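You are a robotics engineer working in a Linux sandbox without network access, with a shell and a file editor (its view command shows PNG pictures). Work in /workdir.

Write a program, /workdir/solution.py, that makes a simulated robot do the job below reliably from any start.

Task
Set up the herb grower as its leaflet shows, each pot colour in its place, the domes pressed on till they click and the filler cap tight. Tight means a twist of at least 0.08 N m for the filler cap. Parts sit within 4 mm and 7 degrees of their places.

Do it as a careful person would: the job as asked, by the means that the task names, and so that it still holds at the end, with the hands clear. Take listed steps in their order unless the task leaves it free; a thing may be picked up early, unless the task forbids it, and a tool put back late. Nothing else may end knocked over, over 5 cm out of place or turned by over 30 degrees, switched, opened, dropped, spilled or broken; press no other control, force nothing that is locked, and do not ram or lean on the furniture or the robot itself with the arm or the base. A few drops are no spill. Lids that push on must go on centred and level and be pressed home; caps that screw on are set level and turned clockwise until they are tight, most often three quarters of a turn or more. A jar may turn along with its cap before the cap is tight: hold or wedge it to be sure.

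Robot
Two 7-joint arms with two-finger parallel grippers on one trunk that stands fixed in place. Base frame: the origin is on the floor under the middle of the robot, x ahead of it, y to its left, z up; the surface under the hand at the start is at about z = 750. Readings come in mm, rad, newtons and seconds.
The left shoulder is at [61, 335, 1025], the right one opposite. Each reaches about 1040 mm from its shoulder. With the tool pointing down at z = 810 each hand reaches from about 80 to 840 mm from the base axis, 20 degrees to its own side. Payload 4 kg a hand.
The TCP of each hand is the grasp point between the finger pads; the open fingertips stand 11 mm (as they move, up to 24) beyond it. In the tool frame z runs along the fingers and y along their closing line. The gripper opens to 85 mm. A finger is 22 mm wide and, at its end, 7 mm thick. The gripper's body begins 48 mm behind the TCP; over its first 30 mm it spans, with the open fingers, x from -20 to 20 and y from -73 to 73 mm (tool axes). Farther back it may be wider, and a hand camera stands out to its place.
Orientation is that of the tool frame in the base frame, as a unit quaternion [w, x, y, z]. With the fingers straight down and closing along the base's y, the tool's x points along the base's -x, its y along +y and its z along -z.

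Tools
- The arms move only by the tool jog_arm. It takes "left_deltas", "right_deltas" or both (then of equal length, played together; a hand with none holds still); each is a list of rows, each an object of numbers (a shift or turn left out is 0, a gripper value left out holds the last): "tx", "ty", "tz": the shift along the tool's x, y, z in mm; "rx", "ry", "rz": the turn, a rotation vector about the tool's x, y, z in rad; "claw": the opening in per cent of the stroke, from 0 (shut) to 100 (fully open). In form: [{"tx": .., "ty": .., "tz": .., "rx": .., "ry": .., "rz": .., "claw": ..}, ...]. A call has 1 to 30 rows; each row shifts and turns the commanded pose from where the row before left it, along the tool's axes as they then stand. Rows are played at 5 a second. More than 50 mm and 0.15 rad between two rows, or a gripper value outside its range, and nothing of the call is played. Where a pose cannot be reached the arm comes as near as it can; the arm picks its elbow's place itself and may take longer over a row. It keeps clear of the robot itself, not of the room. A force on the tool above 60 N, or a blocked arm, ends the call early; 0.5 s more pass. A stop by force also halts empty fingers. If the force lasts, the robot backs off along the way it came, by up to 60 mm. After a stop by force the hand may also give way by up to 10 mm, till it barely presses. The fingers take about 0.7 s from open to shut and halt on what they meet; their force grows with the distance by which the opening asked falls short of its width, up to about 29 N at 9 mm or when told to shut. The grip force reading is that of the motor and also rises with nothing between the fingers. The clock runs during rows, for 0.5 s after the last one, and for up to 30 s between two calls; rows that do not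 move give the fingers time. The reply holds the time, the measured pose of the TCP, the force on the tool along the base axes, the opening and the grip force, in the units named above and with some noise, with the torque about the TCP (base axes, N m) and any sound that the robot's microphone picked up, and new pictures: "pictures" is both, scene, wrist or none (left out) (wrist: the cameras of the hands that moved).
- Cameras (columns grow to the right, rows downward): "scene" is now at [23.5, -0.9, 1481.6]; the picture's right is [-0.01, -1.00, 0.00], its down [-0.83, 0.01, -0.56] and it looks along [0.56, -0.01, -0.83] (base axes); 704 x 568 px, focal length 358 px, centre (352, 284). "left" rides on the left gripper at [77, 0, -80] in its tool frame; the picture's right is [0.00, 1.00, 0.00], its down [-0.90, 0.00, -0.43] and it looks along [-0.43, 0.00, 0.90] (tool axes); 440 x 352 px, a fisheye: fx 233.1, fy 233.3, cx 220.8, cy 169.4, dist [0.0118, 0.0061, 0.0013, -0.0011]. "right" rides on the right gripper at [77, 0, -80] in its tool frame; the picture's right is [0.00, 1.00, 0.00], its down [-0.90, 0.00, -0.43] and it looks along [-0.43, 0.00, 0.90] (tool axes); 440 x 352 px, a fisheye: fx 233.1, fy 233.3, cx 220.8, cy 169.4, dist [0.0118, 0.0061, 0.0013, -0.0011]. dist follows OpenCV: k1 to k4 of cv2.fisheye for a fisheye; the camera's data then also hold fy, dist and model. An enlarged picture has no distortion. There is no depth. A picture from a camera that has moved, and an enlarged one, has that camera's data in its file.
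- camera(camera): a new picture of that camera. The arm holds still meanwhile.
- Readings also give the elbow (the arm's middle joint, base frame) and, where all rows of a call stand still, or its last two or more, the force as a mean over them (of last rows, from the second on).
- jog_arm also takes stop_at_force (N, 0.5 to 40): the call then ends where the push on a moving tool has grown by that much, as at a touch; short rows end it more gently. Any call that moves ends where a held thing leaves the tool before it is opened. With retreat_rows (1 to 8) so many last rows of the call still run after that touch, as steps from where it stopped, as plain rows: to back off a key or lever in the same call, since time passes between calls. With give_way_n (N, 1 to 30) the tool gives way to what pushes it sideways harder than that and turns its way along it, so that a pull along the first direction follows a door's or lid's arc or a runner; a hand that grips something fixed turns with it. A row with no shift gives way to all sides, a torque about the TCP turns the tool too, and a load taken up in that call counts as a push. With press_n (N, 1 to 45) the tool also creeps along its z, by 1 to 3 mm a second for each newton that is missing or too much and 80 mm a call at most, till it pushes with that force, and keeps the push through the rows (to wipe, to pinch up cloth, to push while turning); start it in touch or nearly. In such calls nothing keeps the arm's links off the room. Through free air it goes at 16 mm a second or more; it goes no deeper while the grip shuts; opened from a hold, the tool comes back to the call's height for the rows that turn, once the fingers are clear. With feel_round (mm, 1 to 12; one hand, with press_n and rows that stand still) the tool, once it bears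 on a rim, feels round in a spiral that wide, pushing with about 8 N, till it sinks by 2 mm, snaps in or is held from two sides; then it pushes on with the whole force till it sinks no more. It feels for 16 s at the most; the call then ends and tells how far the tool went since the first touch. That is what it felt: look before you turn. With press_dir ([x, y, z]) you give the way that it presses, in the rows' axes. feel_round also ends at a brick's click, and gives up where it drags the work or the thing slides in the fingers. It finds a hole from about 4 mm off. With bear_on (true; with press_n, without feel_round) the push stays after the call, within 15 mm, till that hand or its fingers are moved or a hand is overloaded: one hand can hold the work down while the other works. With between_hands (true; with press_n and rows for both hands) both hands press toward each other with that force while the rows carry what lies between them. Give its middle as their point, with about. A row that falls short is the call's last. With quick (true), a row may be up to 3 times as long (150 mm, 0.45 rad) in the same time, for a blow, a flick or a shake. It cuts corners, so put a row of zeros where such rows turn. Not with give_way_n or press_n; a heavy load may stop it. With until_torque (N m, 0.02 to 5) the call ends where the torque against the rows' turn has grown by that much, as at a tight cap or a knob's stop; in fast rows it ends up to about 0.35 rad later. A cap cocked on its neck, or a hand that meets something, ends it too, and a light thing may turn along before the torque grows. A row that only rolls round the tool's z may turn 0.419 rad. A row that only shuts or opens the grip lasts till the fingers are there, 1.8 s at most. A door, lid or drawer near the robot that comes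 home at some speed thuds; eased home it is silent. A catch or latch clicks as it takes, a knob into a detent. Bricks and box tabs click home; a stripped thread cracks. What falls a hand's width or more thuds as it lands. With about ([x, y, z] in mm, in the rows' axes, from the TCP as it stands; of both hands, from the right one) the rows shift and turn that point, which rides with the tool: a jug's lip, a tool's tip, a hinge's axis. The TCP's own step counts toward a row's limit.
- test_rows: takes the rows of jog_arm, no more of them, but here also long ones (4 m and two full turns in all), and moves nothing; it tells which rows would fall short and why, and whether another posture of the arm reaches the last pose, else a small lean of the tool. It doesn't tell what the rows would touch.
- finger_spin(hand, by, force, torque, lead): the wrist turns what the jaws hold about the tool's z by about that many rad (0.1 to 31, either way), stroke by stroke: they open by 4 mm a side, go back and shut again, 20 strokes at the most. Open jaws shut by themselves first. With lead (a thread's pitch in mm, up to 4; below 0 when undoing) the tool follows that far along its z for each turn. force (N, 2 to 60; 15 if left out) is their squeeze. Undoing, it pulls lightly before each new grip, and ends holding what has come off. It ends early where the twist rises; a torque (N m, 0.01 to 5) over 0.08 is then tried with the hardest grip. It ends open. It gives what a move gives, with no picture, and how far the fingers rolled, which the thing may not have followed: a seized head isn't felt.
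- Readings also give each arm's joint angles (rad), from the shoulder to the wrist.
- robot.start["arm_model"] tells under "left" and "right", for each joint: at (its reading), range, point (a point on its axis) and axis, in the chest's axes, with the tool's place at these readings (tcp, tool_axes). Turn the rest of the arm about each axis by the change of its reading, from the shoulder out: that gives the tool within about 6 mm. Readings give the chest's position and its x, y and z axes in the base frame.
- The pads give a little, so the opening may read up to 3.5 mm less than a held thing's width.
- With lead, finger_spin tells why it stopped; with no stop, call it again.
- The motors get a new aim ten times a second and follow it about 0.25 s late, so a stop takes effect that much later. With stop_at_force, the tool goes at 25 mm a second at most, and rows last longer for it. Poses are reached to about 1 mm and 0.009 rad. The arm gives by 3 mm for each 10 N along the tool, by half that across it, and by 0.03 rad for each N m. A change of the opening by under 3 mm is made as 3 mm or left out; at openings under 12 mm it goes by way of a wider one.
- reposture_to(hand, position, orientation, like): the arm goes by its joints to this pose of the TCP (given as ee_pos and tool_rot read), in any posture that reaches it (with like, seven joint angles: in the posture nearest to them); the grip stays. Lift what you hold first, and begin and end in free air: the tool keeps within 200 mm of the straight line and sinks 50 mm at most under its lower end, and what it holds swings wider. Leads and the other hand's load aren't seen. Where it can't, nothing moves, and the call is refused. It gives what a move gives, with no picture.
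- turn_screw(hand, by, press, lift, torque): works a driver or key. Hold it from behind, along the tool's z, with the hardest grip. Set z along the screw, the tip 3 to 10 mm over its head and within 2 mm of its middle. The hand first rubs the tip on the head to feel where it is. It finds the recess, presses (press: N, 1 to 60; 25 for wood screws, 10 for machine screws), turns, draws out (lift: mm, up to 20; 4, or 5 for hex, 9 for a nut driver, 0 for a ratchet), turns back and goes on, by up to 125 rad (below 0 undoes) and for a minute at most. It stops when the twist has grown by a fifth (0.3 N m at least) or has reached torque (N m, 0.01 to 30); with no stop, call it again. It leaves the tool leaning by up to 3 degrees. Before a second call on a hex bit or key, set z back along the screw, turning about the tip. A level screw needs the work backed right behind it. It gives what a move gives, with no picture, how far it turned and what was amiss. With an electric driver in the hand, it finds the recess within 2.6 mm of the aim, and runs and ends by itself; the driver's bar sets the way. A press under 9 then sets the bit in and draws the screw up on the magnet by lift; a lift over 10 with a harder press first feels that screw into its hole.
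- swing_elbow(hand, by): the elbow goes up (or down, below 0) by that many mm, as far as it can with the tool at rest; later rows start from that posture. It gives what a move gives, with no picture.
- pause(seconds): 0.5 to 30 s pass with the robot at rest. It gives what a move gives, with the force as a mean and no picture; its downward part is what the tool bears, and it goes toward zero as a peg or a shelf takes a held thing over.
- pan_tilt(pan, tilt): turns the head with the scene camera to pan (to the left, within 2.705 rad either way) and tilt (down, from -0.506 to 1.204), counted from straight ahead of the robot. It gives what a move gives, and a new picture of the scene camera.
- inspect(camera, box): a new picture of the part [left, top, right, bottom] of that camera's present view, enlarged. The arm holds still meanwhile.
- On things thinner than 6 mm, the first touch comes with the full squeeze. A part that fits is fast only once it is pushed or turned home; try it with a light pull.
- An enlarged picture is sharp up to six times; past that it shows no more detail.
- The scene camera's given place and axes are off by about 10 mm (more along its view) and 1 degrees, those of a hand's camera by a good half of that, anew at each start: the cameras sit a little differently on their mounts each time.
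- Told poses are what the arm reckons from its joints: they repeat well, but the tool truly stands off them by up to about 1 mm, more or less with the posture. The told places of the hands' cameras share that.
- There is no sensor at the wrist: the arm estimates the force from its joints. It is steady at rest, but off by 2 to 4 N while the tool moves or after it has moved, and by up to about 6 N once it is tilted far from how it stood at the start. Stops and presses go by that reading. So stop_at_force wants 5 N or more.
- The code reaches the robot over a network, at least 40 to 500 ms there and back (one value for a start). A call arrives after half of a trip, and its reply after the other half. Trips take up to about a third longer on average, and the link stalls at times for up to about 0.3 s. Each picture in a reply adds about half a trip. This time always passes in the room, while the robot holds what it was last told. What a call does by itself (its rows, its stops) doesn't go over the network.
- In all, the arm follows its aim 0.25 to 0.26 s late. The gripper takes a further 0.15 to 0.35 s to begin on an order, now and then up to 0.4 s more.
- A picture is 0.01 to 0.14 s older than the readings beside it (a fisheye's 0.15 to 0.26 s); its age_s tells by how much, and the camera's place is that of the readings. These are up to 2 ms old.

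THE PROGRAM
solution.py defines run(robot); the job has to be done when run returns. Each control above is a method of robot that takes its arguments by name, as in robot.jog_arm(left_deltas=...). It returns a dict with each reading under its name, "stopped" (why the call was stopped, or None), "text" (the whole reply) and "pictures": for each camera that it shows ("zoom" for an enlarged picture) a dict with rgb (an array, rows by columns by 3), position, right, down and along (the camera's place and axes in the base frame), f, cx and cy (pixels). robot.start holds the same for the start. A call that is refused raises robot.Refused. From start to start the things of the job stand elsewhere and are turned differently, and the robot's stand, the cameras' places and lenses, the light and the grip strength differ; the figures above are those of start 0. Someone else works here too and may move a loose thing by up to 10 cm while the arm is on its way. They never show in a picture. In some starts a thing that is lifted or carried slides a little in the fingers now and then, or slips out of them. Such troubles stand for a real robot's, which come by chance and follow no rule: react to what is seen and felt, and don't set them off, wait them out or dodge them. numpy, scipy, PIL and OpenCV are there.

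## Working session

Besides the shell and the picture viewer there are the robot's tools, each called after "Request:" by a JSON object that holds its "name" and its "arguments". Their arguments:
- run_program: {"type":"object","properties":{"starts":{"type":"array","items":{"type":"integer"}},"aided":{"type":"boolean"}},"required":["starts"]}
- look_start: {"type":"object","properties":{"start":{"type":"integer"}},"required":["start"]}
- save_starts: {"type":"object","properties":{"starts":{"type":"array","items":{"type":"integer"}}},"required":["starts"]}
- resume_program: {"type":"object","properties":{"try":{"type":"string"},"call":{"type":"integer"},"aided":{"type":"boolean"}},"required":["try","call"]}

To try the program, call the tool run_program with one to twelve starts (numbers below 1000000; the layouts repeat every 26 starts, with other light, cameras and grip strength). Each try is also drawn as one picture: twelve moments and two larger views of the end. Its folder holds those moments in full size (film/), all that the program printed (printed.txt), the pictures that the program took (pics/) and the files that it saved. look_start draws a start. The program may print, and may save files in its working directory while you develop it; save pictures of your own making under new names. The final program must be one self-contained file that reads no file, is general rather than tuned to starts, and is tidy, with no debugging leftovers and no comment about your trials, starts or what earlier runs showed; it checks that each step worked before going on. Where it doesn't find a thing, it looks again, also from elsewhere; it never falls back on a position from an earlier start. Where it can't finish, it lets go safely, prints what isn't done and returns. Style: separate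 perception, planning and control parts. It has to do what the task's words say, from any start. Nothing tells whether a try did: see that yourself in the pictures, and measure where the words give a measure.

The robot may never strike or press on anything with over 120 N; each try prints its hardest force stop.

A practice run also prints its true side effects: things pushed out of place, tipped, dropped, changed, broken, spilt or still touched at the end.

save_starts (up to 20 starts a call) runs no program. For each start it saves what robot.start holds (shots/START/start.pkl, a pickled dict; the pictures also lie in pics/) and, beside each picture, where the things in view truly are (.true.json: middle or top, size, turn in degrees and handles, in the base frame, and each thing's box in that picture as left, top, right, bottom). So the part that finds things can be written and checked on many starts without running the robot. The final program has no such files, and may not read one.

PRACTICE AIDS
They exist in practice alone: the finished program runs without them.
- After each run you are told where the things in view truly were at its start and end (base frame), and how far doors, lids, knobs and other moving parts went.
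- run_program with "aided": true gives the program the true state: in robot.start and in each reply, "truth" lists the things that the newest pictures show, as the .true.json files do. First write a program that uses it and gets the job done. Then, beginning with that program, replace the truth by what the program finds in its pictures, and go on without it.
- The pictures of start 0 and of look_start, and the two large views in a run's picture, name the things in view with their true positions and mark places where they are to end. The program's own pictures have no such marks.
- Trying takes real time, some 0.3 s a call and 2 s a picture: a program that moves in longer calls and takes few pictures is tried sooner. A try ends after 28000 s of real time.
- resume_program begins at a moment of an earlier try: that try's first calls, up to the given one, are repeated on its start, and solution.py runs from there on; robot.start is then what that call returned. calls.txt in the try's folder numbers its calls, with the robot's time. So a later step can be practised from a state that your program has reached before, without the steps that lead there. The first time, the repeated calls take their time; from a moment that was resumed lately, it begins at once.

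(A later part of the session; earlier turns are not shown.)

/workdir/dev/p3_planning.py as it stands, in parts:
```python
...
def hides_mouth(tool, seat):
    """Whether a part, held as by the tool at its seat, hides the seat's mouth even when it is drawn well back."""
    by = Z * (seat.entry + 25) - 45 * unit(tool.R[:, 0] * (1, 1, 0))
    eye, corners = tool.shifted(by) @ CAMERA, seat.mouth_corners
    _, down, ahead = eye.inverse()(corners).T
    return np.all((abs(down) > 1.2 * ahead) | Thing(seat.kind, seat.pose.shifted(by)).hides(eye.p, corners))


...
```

```bash
cd /workdir; cat dev/p4*.py; cat dev/hooks.py
```

```text
# ======================================================================================
# Control
# ======================================================================================

class Trouble(Exception):
    """Something did not go as planned."""


class OutOfReach(Trouble):
    """An arm cannot get to a pose."""


class Slipped(Trouble):
    """A part has left the fingers."""


class Hand:
    """One arm with its gripper and camera. Each move starts from the pose that was last read."""

    def __init__(self, robot, name):
        self.robot, self.name = robot, name
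        self.side = 1 if name == 'left' else -1
        self.lens = robot.start['pictures'][name]
        self.camera = Camera(name)
        self.kind = None                        # the kind of the part that it holds,
        self.hold = Pose()                      # that part's pose in the tool frame,
        self.grip = None                        # where it has hold of it,
        self.axes = np.eye(3)                   # and which ways were level and up as it took it
        self.sounds = ''                        # what has been heard since this was last emptied
        self.parked = False
        self._read(robot.start)

    def _read(self, reply):
        w, x, y, z = reply[self.name + '_tool_rot']
        self.pose = Pose(reply[self.name + '_ee_pos'], Rotation.from_quat([x, y, z, w]).as_matrix())
        self.gap = reply[self.name + '_finger_gap']
        self.force = np.array(reply[self.name + '_ft_force'])
        self.joints = np.array(reply[self.name + '_joint angles'])
        self.reply = reply
        return reply

    def _call(self, control, **arguments):
        try:
            reply = getattr(self.robot, control)(**arguments)
        except self.robot.Refused as refusal:
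            raise Trouble(f'{control} was refused: {refusal}') from refusal
        self.sounds += str(reply.get('heard', ''))
        return reply

    @property
    def load(self):
        return Thing(self.kind, self.pose @ self.hold)

    def points(self, gap):
        """Points on the hand, opened this far, and on what it holds, in the tool frame."""
        if self.kind:
            return np.vstack([hand_skin(self.grip.width, self.grip.width), self.hold(self.kind.skin)])
        gap = min(STROKE, 10 * np.ceil(gap / 10))
        return hand_skin(gap, gap)

    def _rows(self, poses, stride=None, swing=0.13):
        """The rows that lead through some poses, in steps of at most `stride` mm and `swing` rad if so asked."""
        if stride:
            poses = self._paced(poses, stride, swing)
        steps = [a.inverse() @ b for a, b in zip([self.pose] + poses, poses)]
        return [dict(zip(('tx', 'ty', 'tz', 'rx', 'ry', 'rz'), map(float, np.r_[step.p, turn_vector(step.R)])))
                for step in steps]

    def _paced(self, poses, stride, swing):
        poses = [self.pose] + poses
        twists = [np.r_[b.p - a.p, turn_vector(b.R @ a.R.T)] for a, b in zip(poses, poses[1:])]
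        times = np.cumsum([0] + [max(length(t[:3]) / stride, length(t[3:]) / swing, 1e-6) for t in twists])
        paced = []
        for time in np.linspace(0, times[-1], int(np.ceil(times[-1])) + 1)[1:]:
            leg = min(np.searchsorted(times, time), len(twists)) - 1
            share = (time - times[leg]) / (times[leg + 1] - times[leg])
            paced.append(poses[leg].moved(twists[leg] * share, poses[leg].p))
        return paced

    def _jog(self, rows, **options):
        """Plays rows; tells whether they were stopped early, and raises Slipped if the load is lost."""
        self.parked = False
        for first in range(0, len(rows), 30):
            reply = self._read(self._call('jog_arm', **{self.name + '_deltas': rows[first:first + 30]}, **options))
            if self.kind and (self.gap < 0.65 * self.grip.width or 'left the tool' in (reply['stopped'] or '')):
                name, self.kind = self.kind.name, None
                raise Slipped(f'the {name} left the fingers')
            if reply['stopped']:
                return True
        return False

    def reaches(self, poses):
        picked = [poses[i] for i in np.unique(np.linspace(0, len(poses) - 1, 30).round().astype(int))]
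        return 'fall short' not in self._call('test_rows', **{self.name + '_deltas': self._rows(picked)})['text']

    def follow(self, poses, gap=None):
        """Goes through some poses in free air and comes to rest, with empty fingers at `gap` if it is given."""
        rows = self._rows(poses, 22 if self.kind else 45) + [{'tz': 0.0}] * 2
        if gap is not None and not self.kind:
            rows[0]['claw'] = 100 * gap / STROKE
        if self._jog(rows):
            raise Trouble(f'the {self.name} arm was stopped: {self.reply["stopped"]}')

    def rise(self, by):
        self.follow([self.pose.shifted(Z * by)])

    def feel_to(self, target, stride=4.0, expected=-np.inf):
        """Goes down to a pose unless it meets something on the way; tells whether it did.

        The force reading drifts, so a touch above the height at which one is expected has to be felt twice.
        """
        touch = np.inf
        for _ in range(5):
            over = Pose((*target.p[:2], max(target.p[2], self.pose.p[2] - 1)), target.R)
            if not self._jog(self._rows([over, target], stride), stop_at_force=7):
                return False
            if self.pose.p[2] < expected or self.pose.p[2] > touch - 1.5:
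                break
            touch, stride = self.pose.p[2], min(stride, 2.5)
        return True

    def press(self, force, **options):
        """Presses straight down with a force."""
        self._jog([{'tz': 0.0}] * 5, press_n=force, press_dir=list(self.pose.R.T @ -Z), **options)

    def relax(self):
        """Takes the push off what the hand bears on."""
        if self.force[2] > 8:
            self._jog(self._rows([self.pose.shifted(Z * (self.force[2] - 4) / 3.3)]) + [{'tz': 0.0}] * 2)

    def set_gap(self, gap):
        self._jog([{'claw': 100 * min(gap, STROKE) / STROKE}])

    def grasp(self, thing, grip):
        """Shuts the fingers on a part; tells whether they have got something as wide as it."""
        self.set_gap(0)
        if not 0.82 * grip.width < self.gap < grip.width + 3:
            return False
        self.kind, self.grip, self.hold = thing.kind, grip, self.pose.inverse() @ thing.pose
        self.hold.p[1] -= self.hold(grip.point)[1]
        up = unit(self.pose.R[2] * (1, 0, 1))
        self.axes = np.c_[np.cross(Y, up), Y, up]
        return True

    def release(self):
        self.kind = None
        self.set_gap(self.grip.width + RELEASE)

    def screw(self, by, torque):
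        """Turns what it holds clockwise; gives how far it went, and whether the twist rose to this torque."""
        self.kind = None
        reply = self._read(self._call('finger_spin', hand=self.name, by=by, force=25, torque=torque, lead=CAP_PITCH))
        return reply['fingers rolled'], 'twist' in (reply['stopped'] or '')

    def unscrew(self):
        """Turns what it holds anticlockwise until that has come off, and has hold of it again."""
        kind, self.kind = self.kind, None
        self._read(self._call('finger_spin', hand=self.name, by=-18, force=25, lead=-CAP_PITCH))
        self.set_gap(0)
        self.kind = kind

    def reposture(self, pose):
        """Goes to a pose high in free air by the joints, ending with the elbow up and the wrist unwound."""
        x, y, z, w = Rotation.from_matrix(pose.R).as_quat()
        self._read(self._call('reposture_to', hand=self.name, position=pose.p.tolist(), orientation=[w, x, y, z],
                              like=posture(self.side, pose)[0].tolist()))

    def _pixel(self, points):
        """Where some points are in the fisheye picture."""
        local = (self.pose @ CAMERA).inverse()(points)
        angle = np.arctan2(np.linalg.norm(local[:, :2], axis=1), local[:, 2])
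        return unit(local[:, :2]) * angle[:, None] * self.lens['f'] + (self.lens['cx'], self.lens['cy'])

    def look(self, points=None, half=120):
        """A view of some points, or else of the middle of the fisheye picture, `half` pixels to each side."""
        middle = np.array([self.lens['cx'], self.lens['cy']])
        if points is not None:
            pixels = np.clip(self._pixel(points), middle - (185, 168), middle + (185, 168))
            middle, half = (pixels.min(0) + pixels.max(0)) / 2, np.ptp(pixels, axis=0) / 2
        corners = np.r_[np.maximum(middle - half, 0), np.minimum(middle + half, self.lens['rgb'].shape[1::-1])]
        picture = self._call('inspect', camera=self.name, box=corners.tolist())['pictures']['zoom']
        return View(picture, self.camera, [self.pose(solid) for solid in finger_solids(self.gap)])


# ---------------- development hooks ----------------
import time as _time, os as _os, pickle as _pickle, traceback as _tb
np.set_printoptions(suppress=True, precision=2, linewidth=220)
SEED = 0
_S = dict(t=0.0, n=0, truth=None, job=None)
def log(*a):
    with open('log.txt', 'a') as f: print('%6.1f' % _S['t'], *a, file=f)
_print = print
def print(*a, **k):
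    if 'file' in k: return _print(*a, **k)
    log('>>', *a)
    if not str(a[0]).endswith('is in place.'): _print('%.0f' % _S['t'], *a)
def _ps(p): return '%s r%s' % (p.p.round(1), np.degrees(turn_vector(p.R)).round(1))
def _tool(p):
    c = turn_onto(p.R[:, 2], -Z) @ p.R[:, 0]
    return '%s yaw %.0f tilt %.0f' % (p.p.round(1), np.degrees(bearing(c)), np.degrees(np.arcsin(p.R[2, 0])))
class _Robot:
    def __init__(s, r):
        s._r = r; s.start = r.start; s.Refused = r.Refused
        if globals().get('_STATE'):
            s.start = dict(r.pause(seconds=0.5)); s.start['pictures'] = {n: r.camera(camera=n)['pictures'][n] for n in ('left', 'right')}
    def __getattr__(s, name):
        f = getattr(s._r, name)
        def call(**kw):
            r = f(**kw); _S['n'] += 1
            _S['t'] = r.get('time_s', _S['t'])
            if _S['t'] > 1550 and not _S.get('over'): _S['over'] = 1; raise KeyError('dev time cap')
            if r.get('truth'): _S['truth'] = r['truth']
            h = kw.get('hand') or ('left' if 'left_deltas' in kw else 'right')
            if name == 'test_rows':
                if 'fall short' in r['text']: log('  #%d test_rows' % _S['n'], r['text'][:300])
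            elif name != 'inspect':
                opt = {k: (np.round(v, 2).tolist() if not isinstance(v, str) else v) for k, v in kw.items() if 'deltas' not in k and k not in ('hand', 'press_dir', 'like', 'orientation')}
                rows = kw.get(h + '_deltas', [])
                w, x, y, z = r[h + '_tool_rot']; P = Pose(r[h + '_ee_pos'], Rotation.from_quat([x, y, z, w]).as_matrix())
                known = ('stopped', 'text', 'pictures', 'time_s', 'truth', 'chest position', 'chest axes', 'head pan, tilt')
                extra = {k: v for k, v in r.items() if k not in known and not k.startswith(('left_', 'right_', 'left joints', 'right joints', 'stopped'))}
                log('  #%d' % _S['n'], name[:4], h[0], len(rows), opt or '', _tool(P), 'F', r[h + '_ft_force'], 'g', r[h + '_finger_gap'], 'q', np.round(r[h + '_joint angles'], 1), extra or '', r['stopped'] or '')
                if 'feel_round' in kw or name == 'finger_spin':
                    with open('texts.txt', 'a') as g: _print('#%d' % _S['n'], r['text'], file=g)
            return r
        return call
def draw(view, things, covers=(), k=1):
    im = cv2.resize(np.clip(view.rgb[..., ::-1], 0, 255).astype(np.uint8), None, fx=k, fy=k)
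    for t, col in things:
        if share_shown(view, t) == 0: continue
        P, N = outline(view, t.kind, t.pose); P = t.pose(P); P = P[view.shows(P, [c for c in covers if c is not t])]
        for u, v in (view.project(P) + .5) * k - .5: cv2.circle(im, (int(round(u)), int(round(v))), 0, col, -1)
        u, v = view.project(t.middle) * k
        if abs(u) < 5000 and abs(v) < 5000 and t.score != 1: cv2.putText(im, '%s%.2f' % (t.kind.name[:3], t.score), (int(u) + 10, int(v)), 0, .4, (255, 0, 0), 1)
    return im
_look = Hand.look
def _hlook(s, *a, **k):
    v = _look(s, *a, **k); v.n = _S['n']; v.truth = _S['truth']; v.drawn = []
    _os.makedirs('views', exist_ok=True)
    with open('views/%04d.pkl' % v.n, 'wb') as f:
        J = _S['job']; B = J.bench
        ser = lambda T: [(t.kind.name, t.pose.p, t.pose.R, t.score) for t in T]
        _pickle.dump(dict(jpg=cv2.imencode('.png', v.raw)[1], told=(v.told.p, v.told.R), f=v.f, centre=v.centre, name=s.name, wood=s.camera.wood, mount=s.camera.mount, fingers=v.fingers,
                          tool=(s.pose.p, s.pose.R), truth=v.truth, built=ser(B.built) if B else [], loose=ser(B.loose) if B else [], load=ser([s.load]) if s.kind else []), f)
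    return v
Hand.look = _hlook
_vinit = View.__init__
def _vi(s, picture, *a): _vinit(s, picture, *a); s.raw = picture['rgb']
View.__init__ = _vi
def _true(view, thing, pose):
    T = [t for t in (getattr(view, 'truth', None) or []) if thing.kind.name.split()[-1] in t['name'] and 'centre' in t]
    if not T: return ''
    m = pose(thing.kind.middle); t = min(T, key=lambda t: length(m - t['centre']))
    return 'true-err %s tilt %s yaw %s' % ((m - t['centre']).round(1), t['tilt'], t['yaw']) if length(m - t['centre']) < 30 else ''
_fit = fit; _quiet = [0]
def fit(views, thing, *a, **k):
    pose, q = _fit(views, thing, *a, **k)
    if not _quiet[0]:
        v = views[-1]
        log('    fit', v.n, thing.kind.name, 'q %.2f' % q, 'moved', (pose(thing.kind.middle) - thing.middle).round(1), np.degrees(turn_vector(pose.R @ thing.pose.R.T)).round(1), _true(v, thing, pose))
        v.drawn += [(Thing(thing.kind, pose), (255, 0, 255) if not v.drawn else (0, 255, 255))]
        _os.makedirs('ov', exist_ok=True); cv2.imwrite('ov/%04d.jpg' % v.n, draw(v, v.drawn, [c for c in k.get('covers', ()) if c.kind is not v.drawn[0][0].kind or len(v.drawn) == 1]))
    return pose, q
def _hush(f):
    def g(*a, **k):
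        _quiet[0] += 1
        try: return f(*a, **k)
        finally: _quiet[0] -= 1
    return g
_cal = _hush(calibrate)
def calibrate(views, tank):
    r = _cal(views, tank); log('calibrated on', len(r), 'tank', _ps(tank.pose), {v.camera.name: (v.camera.mount * [1, 1, 1, 1e3, 1e3, 1e3]).round(1) for v in r}); return r
_notice = _hush(Bench.notice)
def _n(s, views, *a, **k):
    t0 = _time.process_time(); r = _notice(s, views, *a, **k)
    _os.makedirs('ov', exist_ok=True)
    for v in views: cv2.imwrite('ov/%04d.jpg' % v.n, draw(v, [(t, (255, 0, 255)) for t in s.loose], s.built))
    T = [t for t in s.loose if len(views) > 1 or share_shown(views[0], t, s.built) > .7]
    log('    notice', [v.n for v in views], '%.1fs' % (_time.process_time() - t0), ('\n       ' if len(views) > 1 else '; ').join('%s %s %s%.2f' % (t.kind.name, t.middle.round(1), '' if t.upright else 'tilt %.0f ' % np.degrees(angle_between(t.pose.R[:, 2], Z)), t.score) for t in T))
    return r
Bench.notice = _n
_carve = Bench.carve
def _c(s, views):
    _carve(s, views); a = np.clip((s.clutter - TABLE) * .77, 0, 255).astype(np.uint8); b = np.clip((paint(s.things()) - TABLE > 0) * 80 + (paint(s.things()) - TABLE) * 2, 0, 255).astype(np.uint8)
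    cv2.imwrite('map.png', np.dstack([np.where(a > 0, 120, 0).astype(np.uint8), b, a])[::-1, ::-1])
Bench.carve = _c
_plan = plan_part
def plan_part(thing, seat, *a, **k):
    t0 = _time.process_time(); p = _plan(thing, seat, *a, **k)
    log('  plan', thing.kind.name, thing.middle.round(1), '%.1fs' % (_time.process_time() - t0), 'NONE' if p is None else 'cost %.1f side %d pick %s gap %.0f drop %.1f -> %s %s' % (p.cost, p.side, _tool(p.pick), p.gap, p.drop, 'seat' if p.seat is seat else 'STOP', _tool(p.seat.pose @ p.symmetry @ thing.pose.inverse() @ p.pick)))
    return p
_jinit = Job.__init__
_KN = {k.name: k for k in KINDS + [TANK]}
def _ji(s, robot):
    _S['job'] = s; _jinit(s, robot)
    if globals().get('_STATE'):
        import base64, zlib
        d = _pickle.loads(zlib.decompress(base64.b64decode(_STATE)))
        T = lambda L: [Thing(_KN[n], Pose(p, R), q) for n, p, R, q in L]
        built = T(d['built']); s.bench = Bench(built[0]); s.bench.built = built; s.bench.loose = T(d['loose']); s.bench.clutter = d['clutter']
        for seat, t in zip(s.seats, built): seat.part = t
        for h in s.hands.values(): h.camera.mount, h.camera.wood, h.parked = d['cams'][h.name]
        _S['n'] = d['n'] + 3
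_mount = Job.mount
def _m(s, seat):
    ser = lambda T: [(t.kind.name, t.pose.p, t.pose.R, t.score) for t in T]
    _os.makedirs('states', exist_ok=True); import zlib
    with open('states/%04d.z' % _S['n'], 'wb') as f:
        f.write(zlib.compress(_pickle.dumps(dict(n=_S['n'], built=ser(s.bench.built), loose=ser(s.bench.loose), clutter=s.bench.clutter, cams={h.name: (h.camera.mount, h.camera.wood, h.parked) for h in s.hands.values()}))))
    log('== state', _S['n'], 'before', seat.kind.name, s.seats.index(seat))
    return _mount(s, seat)
Job.mount = _m
Job.__init__ = _ji
_run = run
def run(robot):
    try: (globals().get('experiment') or _run)(_Robot(robot))
    except Exception:
        log(_tb.format_exc()); _print(_tb.format_exc()[-90:])
_study = _hush(Bench.study)
def _st(s, views, thing):
    t0 = _time.process_time(); r = _study(s, views, thing)
    _os.makedirs('ov', exist_ok=True)
    for v in views: cv2.imwrite('ov/%04d.jpg' % v.n, draw(v, [(r or thing, (255, 0, 255))], s.built))
    log('    study', [v.n for v in views], '%.1fs' % (_time.process_time() - t0), thing.kind.name, thing.middle.round(1), '->', r and '%s tilt %.0f bottom %.1f %.2f %s' % (r.middle.round(1), np.degrees(angle_between(r.pose.R[:, 2], Z)), r.bottom, r.score, _true(views[-1], r, r.pose)))
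    return r
Bench.study = _st
```

```bash
cd /workdir; sed -n 1,250p dev/p5*.py
```

```text
# ======================================================================================
# The job
# ======================================================================================

def around(point, radius):
    return point + radius * np.vstack([np.eye(3), -np.eye(3)])


class Job:
    def __init__(self, robot):
        self.hands = {hand.side: hand for hand in (Hand(robot, 'left'), Hand(robot, 'right'))}
        self.bench = None
        self.seats = leaflet()
        self.failed = []                        # the plans for the present step that came to nothing
        self.grower_found = False               # whether the grower has been looked for anew in this step

    # ---- Getting about ---------------------------------------------------------------------

    @staticmethod
    def home(hand):
        return Pose((420, 520 * hand.side, 1080), pointing(0, 10 * DEG))

    def route(self, hand, goal, gap):
        points = hand.points(max(hand.gap, gap or 0))
        if self.bench is None:
            return [goal]
        low = bool(hand.kind) and self.bench.accounts_for_all(hand.kind)
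        return plan_route(hand.side, hand.pose, goal, points, Relief(self.bench), low)

    def go(self, hand, goal, gap=None):
        """Takes a hand to a pose over whatever is in the way, with the other hand parked."""
        other = self.hands[-hand.side]
        if not other.parked:
            self.park(other)
        self._travel(hand, goal, gap)

    def _travel(self, hand, goal, gap):
        route = self.route(hand, goal, gap)
        if not hand.reaches(route):
            self.unwind(hand, goal)
            route = self.route(hand, goal, gap)
            if not hand.reaches(route):
                raise OutOfReach(f'the {hand.name} arm does not reach {goal.p.round()}')
        hand.follow(route, gap)

    def unwind(self, hand, toward):
        """Gives an arm a fresh posture, high over the near part of the table, for going on toward a pose."""
        route = self.route(hand, Pose((min(hand.pose.p[0], 540), hand.pose.p[1], 1060), hand.pose.R), None)
        while len(route) > 1 and not hand.reaches(route):
            route = route[:len(route) // 2]
        hand.follow(route)
        goal = Pose((480, np.clip(toward.p[1], *sorted((50 * hand.side, 520 * hand.side))), 1080), toward.R)
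        hand.reposture(goal if strain(hand.side, goal) < 2 else self.home(hand))

    def park(self, hand):
        self._travel(hand, self.home(hand), None)
        if abs(hand.joints - posture(hand.side, hand.pose)[0]).max() > 1.2:
            hand.reposture(self.home(hand))
        hand.parked = True

    # ---- Looking ---------------------------------------------------------------------------

    def sweep(self, hand, shift=0):
        """Views from above of one hand's half of the table."""
        views = []
        for x, y in ((430, 440), (720, 440), (720, 150), (430, 150)):
            self.go(hand, Pose((x, (y + shift) * hand.side, 1150), pointing(0, 25 * DEG)), STROKE)
            views.append(hand.look(half=125))
        return views

    def circle(self, hand, tank, turned=0):
        """Views of the tank from three sides."""
        views, middle = [], tank.pose((0, 0, TANK_RIM))
        for yaw, tilt, distance in ((-75, 5, 230), (-10, 40, 210), (60, 10, 230)):
            R = pointing((yaw + turned) * hand.side * DEG, tilt * DEG)
            try:
                self.go(hand, viewpoint(R, middle, distance))
                views.append(hand.look(half=150))
            except OutOfReach:
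                views.append(self.look_at(hand, middle, R, distance, 150, views))
        return views

    def survey(self):
        """Finds the tank, learns on it how the hand cameras sit, and maps the table."""
        for hand in self.hands.values():
            hand.reposture(self.home(hand))
            hand.parked = True
        for shift, turned in ((0, 0), (-70, 25), (50, -20)):
            overhead = []
            for hand in self.hands.values():
                views = self.sweep(hand, shift)
                hand.camera.learn_wood(views)
                overhead += views
            tank = find_tank(overhead)
            if tank:
                self.bench = Bench(tank)
                close = [view for side in (-1, 1) for view in self.circle(self.hands[side], tank, turned)]
                cameras = [view.camera for view in calibrate(overhead + close, tank)]
                if all(cameras.count(hand.camera) >= 3 for hand in self.hands.values()):
                    self.bench.notice(overhead)
                    self.bench.carve(overhead)
                    self.seats[0].part = tank
                    return
        raise Trouble('the tank cannot be made out')

    def look_at(self, hand, point, R, distance, half=120, taken=()):
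        """A view of a point from about this far, with the hand in about this orientation."""
        pose = plan_view(hand.side, point, R, distance, self.bench, taken)
        if pose is None:
            raise OutOfReach(f'the {hand.name} hand cannot get to see {point.round()}')
        self.go(hand, pose, STROKE)
        return hand.look(half=half)

    def study(self, thing, views=(), hand=None):
        """A round part as views from three sides show it, some of them at hand; None if it isn't there."""
        hand, views = hand or self.hands[1 if thing.middle[1] > self.bench.tank.middle[1] else -1], list(views)
        while len(views) < 3:
            views.append(self.look_at(hand, thing.middle, hand.pose.R if views else pointing(0), 180, 100, views))
        return self.bench.study(views, thing)

    def search(self, kind):
        """Looks over the deck and the whole table again, from new places, until a part of this kind shows plainly."""
        if self.search_deck(self.hands[1 if self.bench.tank.middle[1] > 0 else -1], kind):
            return
        for shift in (60, -70):
            for hand in self.hands.values():
                self.bench.notice(self.sweep(hand, shift))
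            if self.bench.sure_parts(kind):
                return
        if not self.bench.parts(kind):
            raise Trouble(f'no {kind.name} is in sight')

    def search_deck(self, hand, kind):
        """Looks at the deck from three sides for a round part that has fallen on it; gives that part, or None."""
        if not kind.is_round:
            return None
        views = []
        for _ in range(3):
            views.append(self.look_at(hand, self.bench.built[1].middle, pointing(0, 20 * DEG), 280, 135, views))
            self.bench.track_grower(views[-1])
        self.bench.notice(views)
        thing = self.bench.spot_on_deck(views, kind)
        return thing and self.study(thing, hand=hand)

    def find_grower(self, hand):
        """Looks for the grower from high above where it was."""
        for yaw, tilt in ((0, 15), (-60, 5), (60, 5)):
            view = self.look_at(hand, self.bench.tank.pose((0, 0, TANK_RIM)), pointing(yaw * DEG, tilt * DEG), 350, 135)
            if self.bench.track_grower(view, far=True):
                self.grower_found = True
                return
        raise Trouble('the grower cannot be made out')

    # ---- Taking a part ---------------------------------------------------------------------

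    def choose(self, seat, put_down_before):
        """A loose part for a seat, and a plan for it; if none seems to offer a grasp, they get a closer look."""
        if not self.bench.parts(seat.kind):
            self.search(seat.kind)
        parts = sorted(self.bench.parts(seat.kind), key=lambda part: length(part.middle - seat.pose.p))
        sure = [part for part in parts if part in self.bench.sure_parts(seat.kind)]
        doubtful = [part for part in parts if part not in sure]
        cramped = None
        for thing in chain(sure, map(self.study, doubtful + sure) if seat.kind.is_round else doubtful):
            plan = thing and plan_part(thing, seat, self.bench, put_down_before, self.failed)
            if plan and plan.cost < CRAMPED:
                return thing, plan
            cramped = (thing, plan) if plan else cramped
        if cramped:
            return cramped
        raise Trouble(f'no grasp on a {seat.kind.name} is free')

    def confirm(self, hand, thing, R):
        """A part as it shows from close by; if it is gone, None, and a wider look is taken."""
        view = self.look_at(hand, thing.middle, R, 150 + thing.kind.size * 0.8)
        self.bench.notice([view])
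        for part in self.bench.loose:
            if part.kind is thing.kind and length(part.middle - thing.middle) < 20:
                plain = share_shown(view, part, self.bench.built) > 0.7 and part.score > SURE
                if part.kind.is_round and not (plain and part.upright and not self.failed
                                               and fit_resting([view], part, 3.0, self.bench.built)[1] > 0.8):
                    part = self.study(part, [view], hand)
                    plain = part is not None
                if plain:
                    return part
                break
        self.bench.doubts.append(thing)
        self.bench.notice([self.look_at(hand, thing.middle, R, 330)])
        return None

    def take(self, seat, put_down_before):
        """Picks up a part for a seat; gives the hand and its plan."""
        for _ in range(8):
            thing, plan = self.choose(seat, put_down_before)
            hand = self.hands[plan.side]
            try:
                thing = self.confirm(hand, thing, plan.pick.R)
                closer = thing and plan_part(thing, seat, self.bench, put_down_before, self.failed, (hand.side,))
                plan = closer or plan
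                if closer and self.grasp(hand, thing, plan):
                    return hand, plan
            except OutOfReach as trouble:
                print(f'Trying another way: {trouble}.')
            self.failed.append(plan)
        raise Trouble(f'no {seat.kind.name} could be picked up')

    def is_still_there(self, hand, thing):
        """Whether a part is where it is taken to be, as seen from just above it."""
        view = hand.look(thing.pose(thing.kind.skin * 1.15))
        pose, quality = fit_resting([view], thing, 3.0, self.bench.things(but=thing))
        return quality > (0.42 if thing.kind.is_round else 0.33) and length(pose(thing.kind.middle) - thing.middle) < 4.5

    def grasp(self, hand, thing, plan):
        """Comes down over a part and grips it; tells whether that worked."""
        tips = plan.pick(hand_skin(plan.gap, plan.grip.width))[:, 2].min()
        over = plan.pick.shifted(Z * (thing.top + 14 - tips))
        unseen = Relief(self.bench).depth(over(hand_skin(plan.gap, plan.grip.width)), 2)
        self.go(hand, over.shifted(Z * max(0.0, unseen + 8)), plan.gap)
        if unseen > -8 and hand.feel_to(over):
            print(f'Something is in the way to the {thing.kind.name}.')
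            hand.rise(50)
            return False
        if not self.is_still_there(hand, thing):
            print(f'The {thing.kind.name} is not where it was.')
            return False
        low_enough = plan.pick.p[2] + 3
        if not hand.feel_to(plan.pick, expected=low_enough) or hand.pose.p[2] < low_enough:
            if hand.grasp(thing, plan.grip):
                self.bench.loose.remove(thing)
                return True
            hand.set_gap(plan.gap)
        print(f'The fingers missed the {thing.kind.name}.')
        hand.rise(50)
        return False

    def put_down(self, hand, pose, drop=0.0):
        """Sets the held part down to lie in this pose, letting go of it this far above."""
        goal = pose @ hand.hold.inverse()
        self.go(hand, goal.shifted(Z * (drop + 15)))
        hand.feel_to(goal.shifted(Z * (drop or -8)), 2.5, expected=goal.p[2] + 2)
        self.bench.loose.append(Thing(hand.kind, hand.load.pose.shifted(Z * (goal.p[2] - hand.pose.p[2]))))
        hand.release()
        hand.rise(40)

    # ---- Mounting it -----------------------------------------------------------------------

    @staticmethod
    def check_hold(hand, view):
```

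```bash
cd /workdir; sed -n 251,490p dev/p5*.py
```

```text
        """Measures how the part sits between the fingers; tells whether it has slid far."""
        before = hand.load
        known = view, before, hand.grip, hand.pose.R @ hand.axes, hand.gap
        pose, quality = fit_held(*known)
        slid, quality_if_slid = fit_held(*known, slid=True)
        if quality_if_slid > (0.7 if quality < 0.45 else max(0.92, quality + 0.1)):
            pose, quality = slid, quality_if_slid
        if quality > 0.35:
            hand.hold = hand.pose.inverse() @ pose
        return length(hand.load.pose.p - before.pose.p) > 6

    def find_mouth(self, hand, view, seat):
        """Brings a seat's place up to date with a view from above it; tells whether the view agrees that it is there."""
        carrier = seat.carrier
        covers = [hand.load] + [thing for thing in self.bench.built[2:] if thing is not carrier and thing.kind is not PLUG]
        yaws = np.arange(-1, 1.1, 0.5) * DEG if seat.kind is DECK else (0.0,)
        mouth = Thing(seat.mouth, carrier.pose)
        pose, quality = seek(view, mouth, 4, 0.5, yaws, covers)
        if quality > 0.6:
            self.bench.move_grower(carrier.pose, pose)
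        return quality > 0.6 or share_shown(view, mouth, covers) < 0.1

    def aim(self, hand, seat, symmetry):
        """From above the seat, measures how the part sits in the hand and where the seat is; gives the tool's goal."""
        for _ in range(3):
            seated = Thing(seat.kind, seat.pose @ symmetry)
            goal = seated.pose @ hand.hold.inverse()
            self.go(hand, hover_pose(goal, seated, seat, hand.points(hand.gap), Relief(self.bench)))
            load = hand.load
            view = hand.look(np.vstack([load.pose(load.kind.skin), around(seat.pose.p + Z * seat.entry, 32)]))
            if not self.check_hold(hand, view):
                break
        if not self.find_mouth(hand, view, seat) and not self.grower_found:
            raise Trouble(f'the place for the {seat.kind.name} is not where it was')
        return seat.pose @ symmetry @ hand.hold.inverse()

    @staticmethod
    def lower(hand, seat, goal, drop, feel_round):
        """Lowers the part into its seat and presses it home if it needs that; tells whether it went in."""
        end, mouth = goal.shifted(Z * (drop + seat.thread)), goal.shifted(Z * seat.entry)
        deep_enough = end.p[2] + max(2.5, 0.4 * (seat.entry - drop - 20))
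        hand.follow([Pose((*goal.p[:2], hand.pose.p[2]), goal.R), mouth.shifted(Z * 7)])
        if not hand.feel_to(mouth.shifted(-Z * 4), 2.0, expected=np.inf if seat.push else deep_enough):
            hand.feel_to(end.shifted(-Z * (0 if drop else 5)), expected=deep_enough)
        if seat.push or hand.pose.p[2] > deep_enough:
            hand.press(min(seat.push or 6, 12))
        if feel_round and hand.pose.p[2] > deep_enough and 'snap' not in hand.sounds:
            hand.press(max(seat.push, 8), feel_round=3)
        if seat.kind is DOME and 'snap' not in hand.sounds and hand.pose.p[2] < deep_enough + 1:
            hand.press(seat.push)
        if 'snap' in hand.sounds or hand.pose.p[2] < deep_enough:
            hand.relax()
            return True
        hand.rise(max(5.0, mouth.p[2] + 7 - hand.pose.p[2]))
        return False

    def insert(self, hand, seat, plan):
        """Brings the part into its seat; where it meets the rim, it is tried again farther and farther round about."""
        for radius in (0, 0, 1.5, 3):
            goal = self.aim(hand, seat, plan.symmetry)
            if any(self.lower(hand, seat, goal.shifted(offset), plan.drop, seat.kind.is_round and not radius)
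                   for offset in offsets(goal, radius)):
                return
        raise Trouble(f'the {seat.kind.name} does not go in')

    def press_on(self, hand, seat):
        """Presses on the top of a dome that sits in its pot, with the fingers shut; tells whether it clicks."""
        top = seat.pose.p + Z * (seat.kind.height + tip_reach(0))
        R = min((pointing(yaw * DEG) for yaw in range(0, 360, 30)), key=lambda R: strain(hand.side, Pose(top, R)))
        self.go(hand, Pose(top + Z * 30, R), 0)
        hand.feel_to(Pose(top, R), 2.5, expected=top[2] + 12)
        hand.press(seat.push)
        hand.relax()
        hand.rise(30)
        return 'snap' in hand.sounds

    @staticmethod
    def tighten(hand):
        """Screws the cap down; tells whether the twist rose, and rose again at once on a second try."""
        for _ in range(4):
            rolled, stopped = hand.screw(16, CAP_TORQUE)
            if stopped and rolled < 0.8:
                return True
        return False

    def check_seated(self, hand, seat):
        """Looks at a seat; gives the pose of the part there (None if none shows), and whether it sits as it should."""
        kind, views = seat.kind, []
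        covers = self.bench.things()
        top = seat.pose(kind.middle) + Z * (kind.height / 2 - 5)
        for R in (hand.pose.R, pointing(bearing(hand.pose.R[:, 0]) + np.pi / 2, 50 * DEG)):
            views.append(self.look_at(hand, top, R, 130 + kind.size * 0.6, 110))
            self.bench.track_grower(views[-1], [Thing(kind, seat.pose)])
            thing = Thing(kind.seated, seat.pose)
            pose, quality = fit(views, thing, (2.5, 2.5, 3, 0.03, 0.03, 0.02), 5.0, covers=covers)
            off = pose(kind.middle) - thing.middle
            there = quality > 0.6 and (kind not in (PLUG, DOME) or shows_sprout(views[-1], seat.carrier) == (kind is PLUG))
            if there and off[2] < 3 and length(off[:2]) < 8 and angle_between(pose.R[:, 2], Z) < 6 * DEG:
                if kind is POLE:
                    return fit(views, thing, (0.2, 0.2, 0, 0.02, 0.02, 0.01), 3.0, pivot=seat.pose.p, covers=covers)[0], True
                return seat.pose, True
        return pose if there else None, False

    def finish(self, hand, seat):
        """Makes fast the part that the hand has brought into its seat, and books it as mounted if it is."""
        if seat.kind is CAP:
            fast = self.tighten(hand)
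            hand.rise(45)
        else:
            hand.release()
            hand.rise(45)
            fast = seat.kind is not DOME or 'snap' in hand.sounds or self.press_on(hand, seat)
        pose, sits = self.check_seated(hand, seat)
        self.book(seat, pose or seat.pose, fast and (sits or pose is None))

    def book(self, seat, pose, mounted):
        thing = Thing(seat.kind, pose)
        (self.bench.built if mounted else self.bench.loose).append(thing)
        seat.part = thing if mounted else None

    def is_occupied(self, hand, seat):
        """Whether a part has got into a seat unawares; it is made fast and booked, or else noted as loose."""
        pose, sits = self.check_seated(hand, seat)
        if sits and seat.kind is DOME and 'snap' not in hand.sounds:
            self.press_on(hand, seat)
            pose, sits = self.check_seated(hand, seat)
        if pose:
            self.book(seat, pose, sits and seat.kind is not CAP)
        return pose is not None

    def find_fallen(self, hand, kind):
        """Looks for a part that has left the fingers: in the open seats near by, on the table, and on the deck."""
        place, R = hand.pose.p * (1, 1, 0) + Z * TABLE, hand.pose.R
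        hand.rise(40)
        seats = [seat for seat in self.seats if seat.kind is kind and not seat.part]
        if any(length((place - seat.pose.p)[:2]) < 60 + kind.size / 2 and self.is_occupied(hand, seat) for seat in seats):
            return
        known = [part.middle for part in self.bench.parts(kind)]
        self.bench.notice([self.look_at(hand, place, R, 330)])
        if all(any(length(part.middle - middle) < 20 for middle in known) for part in self.bench.sure_parts(kind)):
            self.search_deck(hand, kind)

    def attempt(self, seat, put_down_before):
        """One go at bringing a part to its seat; tells whether it was only put down on the way."""
        hand, plan = self.take(seat, put_down_before)
        hand.sounds = ''
        try:
            try:
                if seat.kind is CAP and length(plan.origin.p - seat.pose.p) < 12:
                    hand.unscrew()
                if plan.seat is not seat:
                    self.put_down(hand, plan.seat.pose @ plan.symmetry, plan.drop)
                    return True
                self.insert(hand, seat, plan)
            except Trouble as trouble:
                if not hand.kind:
                    raise
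                print(f'Putting the {seat.kind.name} back: {trouble}.')
                self.failed.append(plan)
                self.put_down(hand, plan.origin)
                self.find_grower(hand)
                if seat.kind.is_round:
                    self.is_occupied(hand, seat)
                return False
        except Slipped as trouble:
            print(f'Looking again: {trouble}.')
            self.find_fallen(hand, seat.kind)
            return False
        self.finish(hand, seat)
        return False

    def mount(self, seat):
        """Tries until a part is in this seat."""
        put_down_before, restarts, self.failed, self.grower_found = False, 0, [], False
        for _ in range(8):
            try:
                put_down_before = self.attempt(seat, put_down_before)
            except Trouble as trouble:
                restarts += 1
                if restarts > 2:
                    raise
                print(f'Starting this step anew: {trouble}.')
                self.clear_hands()
                self.search(seat.kind)
            if seat.part:
                print(f'The {seat.kind.name} is in place.')
                return
        raise Trouble(f'the {seat.kind.name} could not be mounted')

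    def clear_hands(self):
        """Sets down whatever a hand holds, and takes both hands out of the way as far as they will go."""
        for hand in self.hands.values():
            try:
                if hand.kind:
                    self.lay_aside(hand)
                if not hand.parked:
                    self.park(hand)
            except Trouble as trouble:
                print(f'The {hand.name} hand could not be cleared: {trouble}.')

    def lay_aside(self, hand):
        """Sets the held part on a free spot of the table as it hangs in the hand, or else on what is right under it."""
        load = hand.load
        spots = free_spots(load, load.pose.R, Relief(self.bench), self.bench.tank.middle[1])
        for pose in [pose for pose in spots if strain(hand.side, pose @ hand.hold.inverse()) < 2][:3]:
            with suppress(OutOfReach):
                self.put_down(hand, pose)
                return
        hand.feel_to(hand.pose.shifted(Z * (TABLE - 8 - hand.load.bottom)))
        self.bench.loose.append(hand.load)
        hand.release()
        hand.rise(40)

    def build(self):
        if not self.bench:
            self.survey()
        for seat in self.seats:
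            if not seat.part:
                self.mount(seat)


def run(robot):
    job = Job(robot)
    try:
        job.build()
    except Trouble as trouble:
        print(f'Giving up: {trouble}.')
    finally:
        job.clear_hands()
        missing = [seat.kind.name for seat in job.seats[1:] if not seat.part]
        print('Not in place: ' + ', '.join(missing) + '.' if missing else 'The herb grower is set up.')
```

```bash
cd /workdir; sed -i 's/abs(down) > 1.2 \* ahead/abs(down) > 1.3 * ahead/' dev/p3_planning.py; ./mk.sh; cat t44.py; cat t45.py; cat t17.py; cat dev/load.py; python3 t44.py | head -4
```

```text
2341 solution.py
exec(open('t17.py').read().split("if __name__")[0])
b,S,seat=state('021_start52',721)
for s in (S[1],S[2],S[7],S[12],S[17],S[18],S[19],S[20]):
    g=s.kind.grips[0]
    for yaw in (0,180):
        out=''
        for tilt in range(-40,41,5):
            R=pointing(yaw*DEG,tilt*DEG); tool=Pose(s.pose(g.point),R)
            out+='X' if hides_mouth(tool,s) else '.'
        print(s.kind.name,yaw,out)
b,S,seat=state('021_start54',754); chain(b,b.parts(LAMP)[0],seat)
# start 57 with the new wood reference
V=[lv('021_start57',n) for n in (5,8,11,14,19,22,25,28)]
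for W in (V[:4],V[4:]): Camera.learn_wood(W[0].camera,W); print(W[0].camera.wood)
b,S,seat=state('021_start57',48); b.loose=[]; b.notice(V); b.carve(V)
for t in b.loose: print(t.kind.name,t.middle.round(),round(t.score,2),end='; ')
chain(b,b.parts(DECK)[0],seat); cv2.imwrite('tmp/a.png',mapim(b))
exec(open('t17.py').read().split("if __name__")[0])
def bench_at(run,n,before):
    b,S,seat=state(run,before); v=lv(run,n)
    b.built=v.built; b.tank=v.built[0]; b.loose=v.loose
    for s,t in zip(S,b.built): s.part=t
    return b,S,S[len(b.built)]
def last_state(run,n): return max(k for k in (int(f[-6:-2]) for f in glob.glob(f'runs/{run}/states/*')) if k<n)
if __name__=='__main__':
    run='021_start60'; b,S,seat=bench_at(run,257,last_state(run,257))
    t=[t for t in b.loose if t.kind is PLUG and t.middle[2]>820][0]
    print(t.middle,t.pose.R[:,2])
    R=Relief(b)
    for g in PLUG.grips+PLUG.spare_grips+[Grip((0,0,52),24.7,4),Grip((0,0,58),24.7,4)]:
        D=[(R.depth(tool(hand_skin(g.width+12,g.width)),2,False),strain(1,tool),tl(tool)) for _,tool in grasps(t,[g])]
        print(g.point,len(D),min(D) if D else '')
exec(open('/workdir/dev/load.py').read())
import zlib
def state(run,n):
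    d=pickle.loads(zlib.decompress(open(glob.glob(f'/workdir/runs/{run}*/states/{n:04d}.z')[0],'rb').read()))
    T=lambda L:[Thing(KN[n],Pose(p,R),q) for n,p,R,q in L]
    built=T(d['built']); b=Bench(built[0]); b.built=built; b.loose=T(d['loose']); b.clutter=d['clutter']
    S=leaflet()
    for s,t in zip(S,built): s.part=t
    return b,S,S[len(built)]
def tl(p):
    c=turn_onto(p.R[:,2],-Z)@p.R[:,0]
    return '%s yaw %.0f tilt %.0f'%(p.p.round(1),np.degrees(bearing(c)),np.degrees(np.arcsin(p.R[2,0])))
def chain(b,thing,seat):
    put=False
    for i in range(4):
        t0=time.time(); p=plan_part(thing,seat,b,put,[])
        if p is None: print('NONE %.1fs'%(time.time()-t0)); return
        end=p.seat.pose@p.symmetry
        print('  %.1fs cost %.1f side %d grip %s gap %.0f pick %s -> %s %s tilt %.0f'%(time.time()-t0,p.cost,p.side,p.grip.point,p.gap,tl(p.pick),'seat' if p.seat is seat else 'STOP',tl(end@thing.pose.inverse()@p.pick),np.degrees(angle_between(end.R[:,2],Z))))
        if p.seat is seat: return
        thing.pose=end; put=True
if __name__=='__main__':
    b,S,seat=state('015_start21',253)
    chain(b,b.parts(PLUG)[0],seat)
    for n,rest in ((89,1),(89,2)):
        b,S,seat=state('015_start21',n); t=b.parts(seat.kind)[0]; t.pose=resting(t.kind,t.kind.rests[rest],1.0,(430,250),TABLE); print(t.kind.name,rest); chain(b,t,seat)
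    for R in (lying(0),turn(Y*np.pi)):
        b,S,seat=state('015_start1',sorted(int(f[-6:-2]) for f in glob.glob('runs/015_start1/states/*'))[11]); t=b.parts(seat.kind)[0]; t.pose=resting(t.kind,R,1.0,(430,250),TABLE); print(t.kind.name); chain(b,t,seat)
import glob,json,cv2,numpy as np,time,pickle,sys
sys.path.insert(0,'/workdir')
from mont import mont
for f in sorted(glob.glob('/workdir/dev/p[0-9]_*.py')): exec(compile(open(f).read(),f,'exec'))
np.set_printoptions(suppress=True,precision=2,linewidth=220)
_h=open('/workdir/dev/hooks.py').read(); exec(_h[_h.index('def draw('):_h.index('_look = Hand')])
KN={k.name:k for k in KINDS+[TANK]}
class Cam: pass
_cams={}
def lv(run,n,mount=None):
    run=glob.glob(f'/workdir/runs/{run}*')[0] if '/' not in run else run
    d=pickle.load(open(f'{run}/views/{n:04d}.pkl','rb'))
    if (run,d['name']) not in _cams:
        c=Cam(); c.name=d['name']; c.wood=d['wood']; c.mount=np.zeros(6)
        for f in sorted(glob.glob(f'{run}/views/*.pkl'))[::-1]:
            e=pickle.load(open(f,'rb'))
            if e['name']==c.name: c.mount=e['mount']; c.wood=e['wood']; break
        _cams[run,d['name']]=c
    p,R=d['told']; raw=cv2.imdecode(d['jpg'],1)
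    v=View(dict(rgb=raw,position=p,right=R[:,0],down=R[:,1],along=R[:,2],f=d['f'],cx=d['centre'][0]+.5,cy=d['centre'][1]+.5),_cams[run,d['name']],d['fingers'])
    T=lambda L:[Thing(KN[n],Pose(p,R),s) for n,p,R,s in L]
    v.n=n; v.raw=raw; v.tool=Pose(*d['tool']); v.truth=d['truth']; v.built=T(d['built']); v.loose=T(d['loose']); v.load=(T(d['load']) or [None])[0]
    return v
def nums(run):
    run=glob.glob(f'/workdir/runs/{run}*')[0] if '/' not in run else run
    return [int(f[-8:-4]) for f in sorted(glob.glob(f'{run}/views/*.pkl'))]
def survey(run):
    N=nums(run); V=[lv(run,n) for n in N[:15]]
    return [v for v in V if v.eye().p[2]>1200][:8],V[14].built[0]
def mapim(b):
    a=np.clip((b.clutter-TABLE)*.77,0,255).astype(np.uint8); g=paint(b.things())-TABLE; g=np.clip((g>0)*80+g*2,0,255).astype(np.uint8)
    return np.dstack([np.where(a>0,120,0).astype(np.uint8),g,a])[::-1,::-1]
M=(255,0,255)
pot deck 0 XXXXXXXX.........
pot deck 180 .................
green pot 0 .................
green pot 180 .................
```

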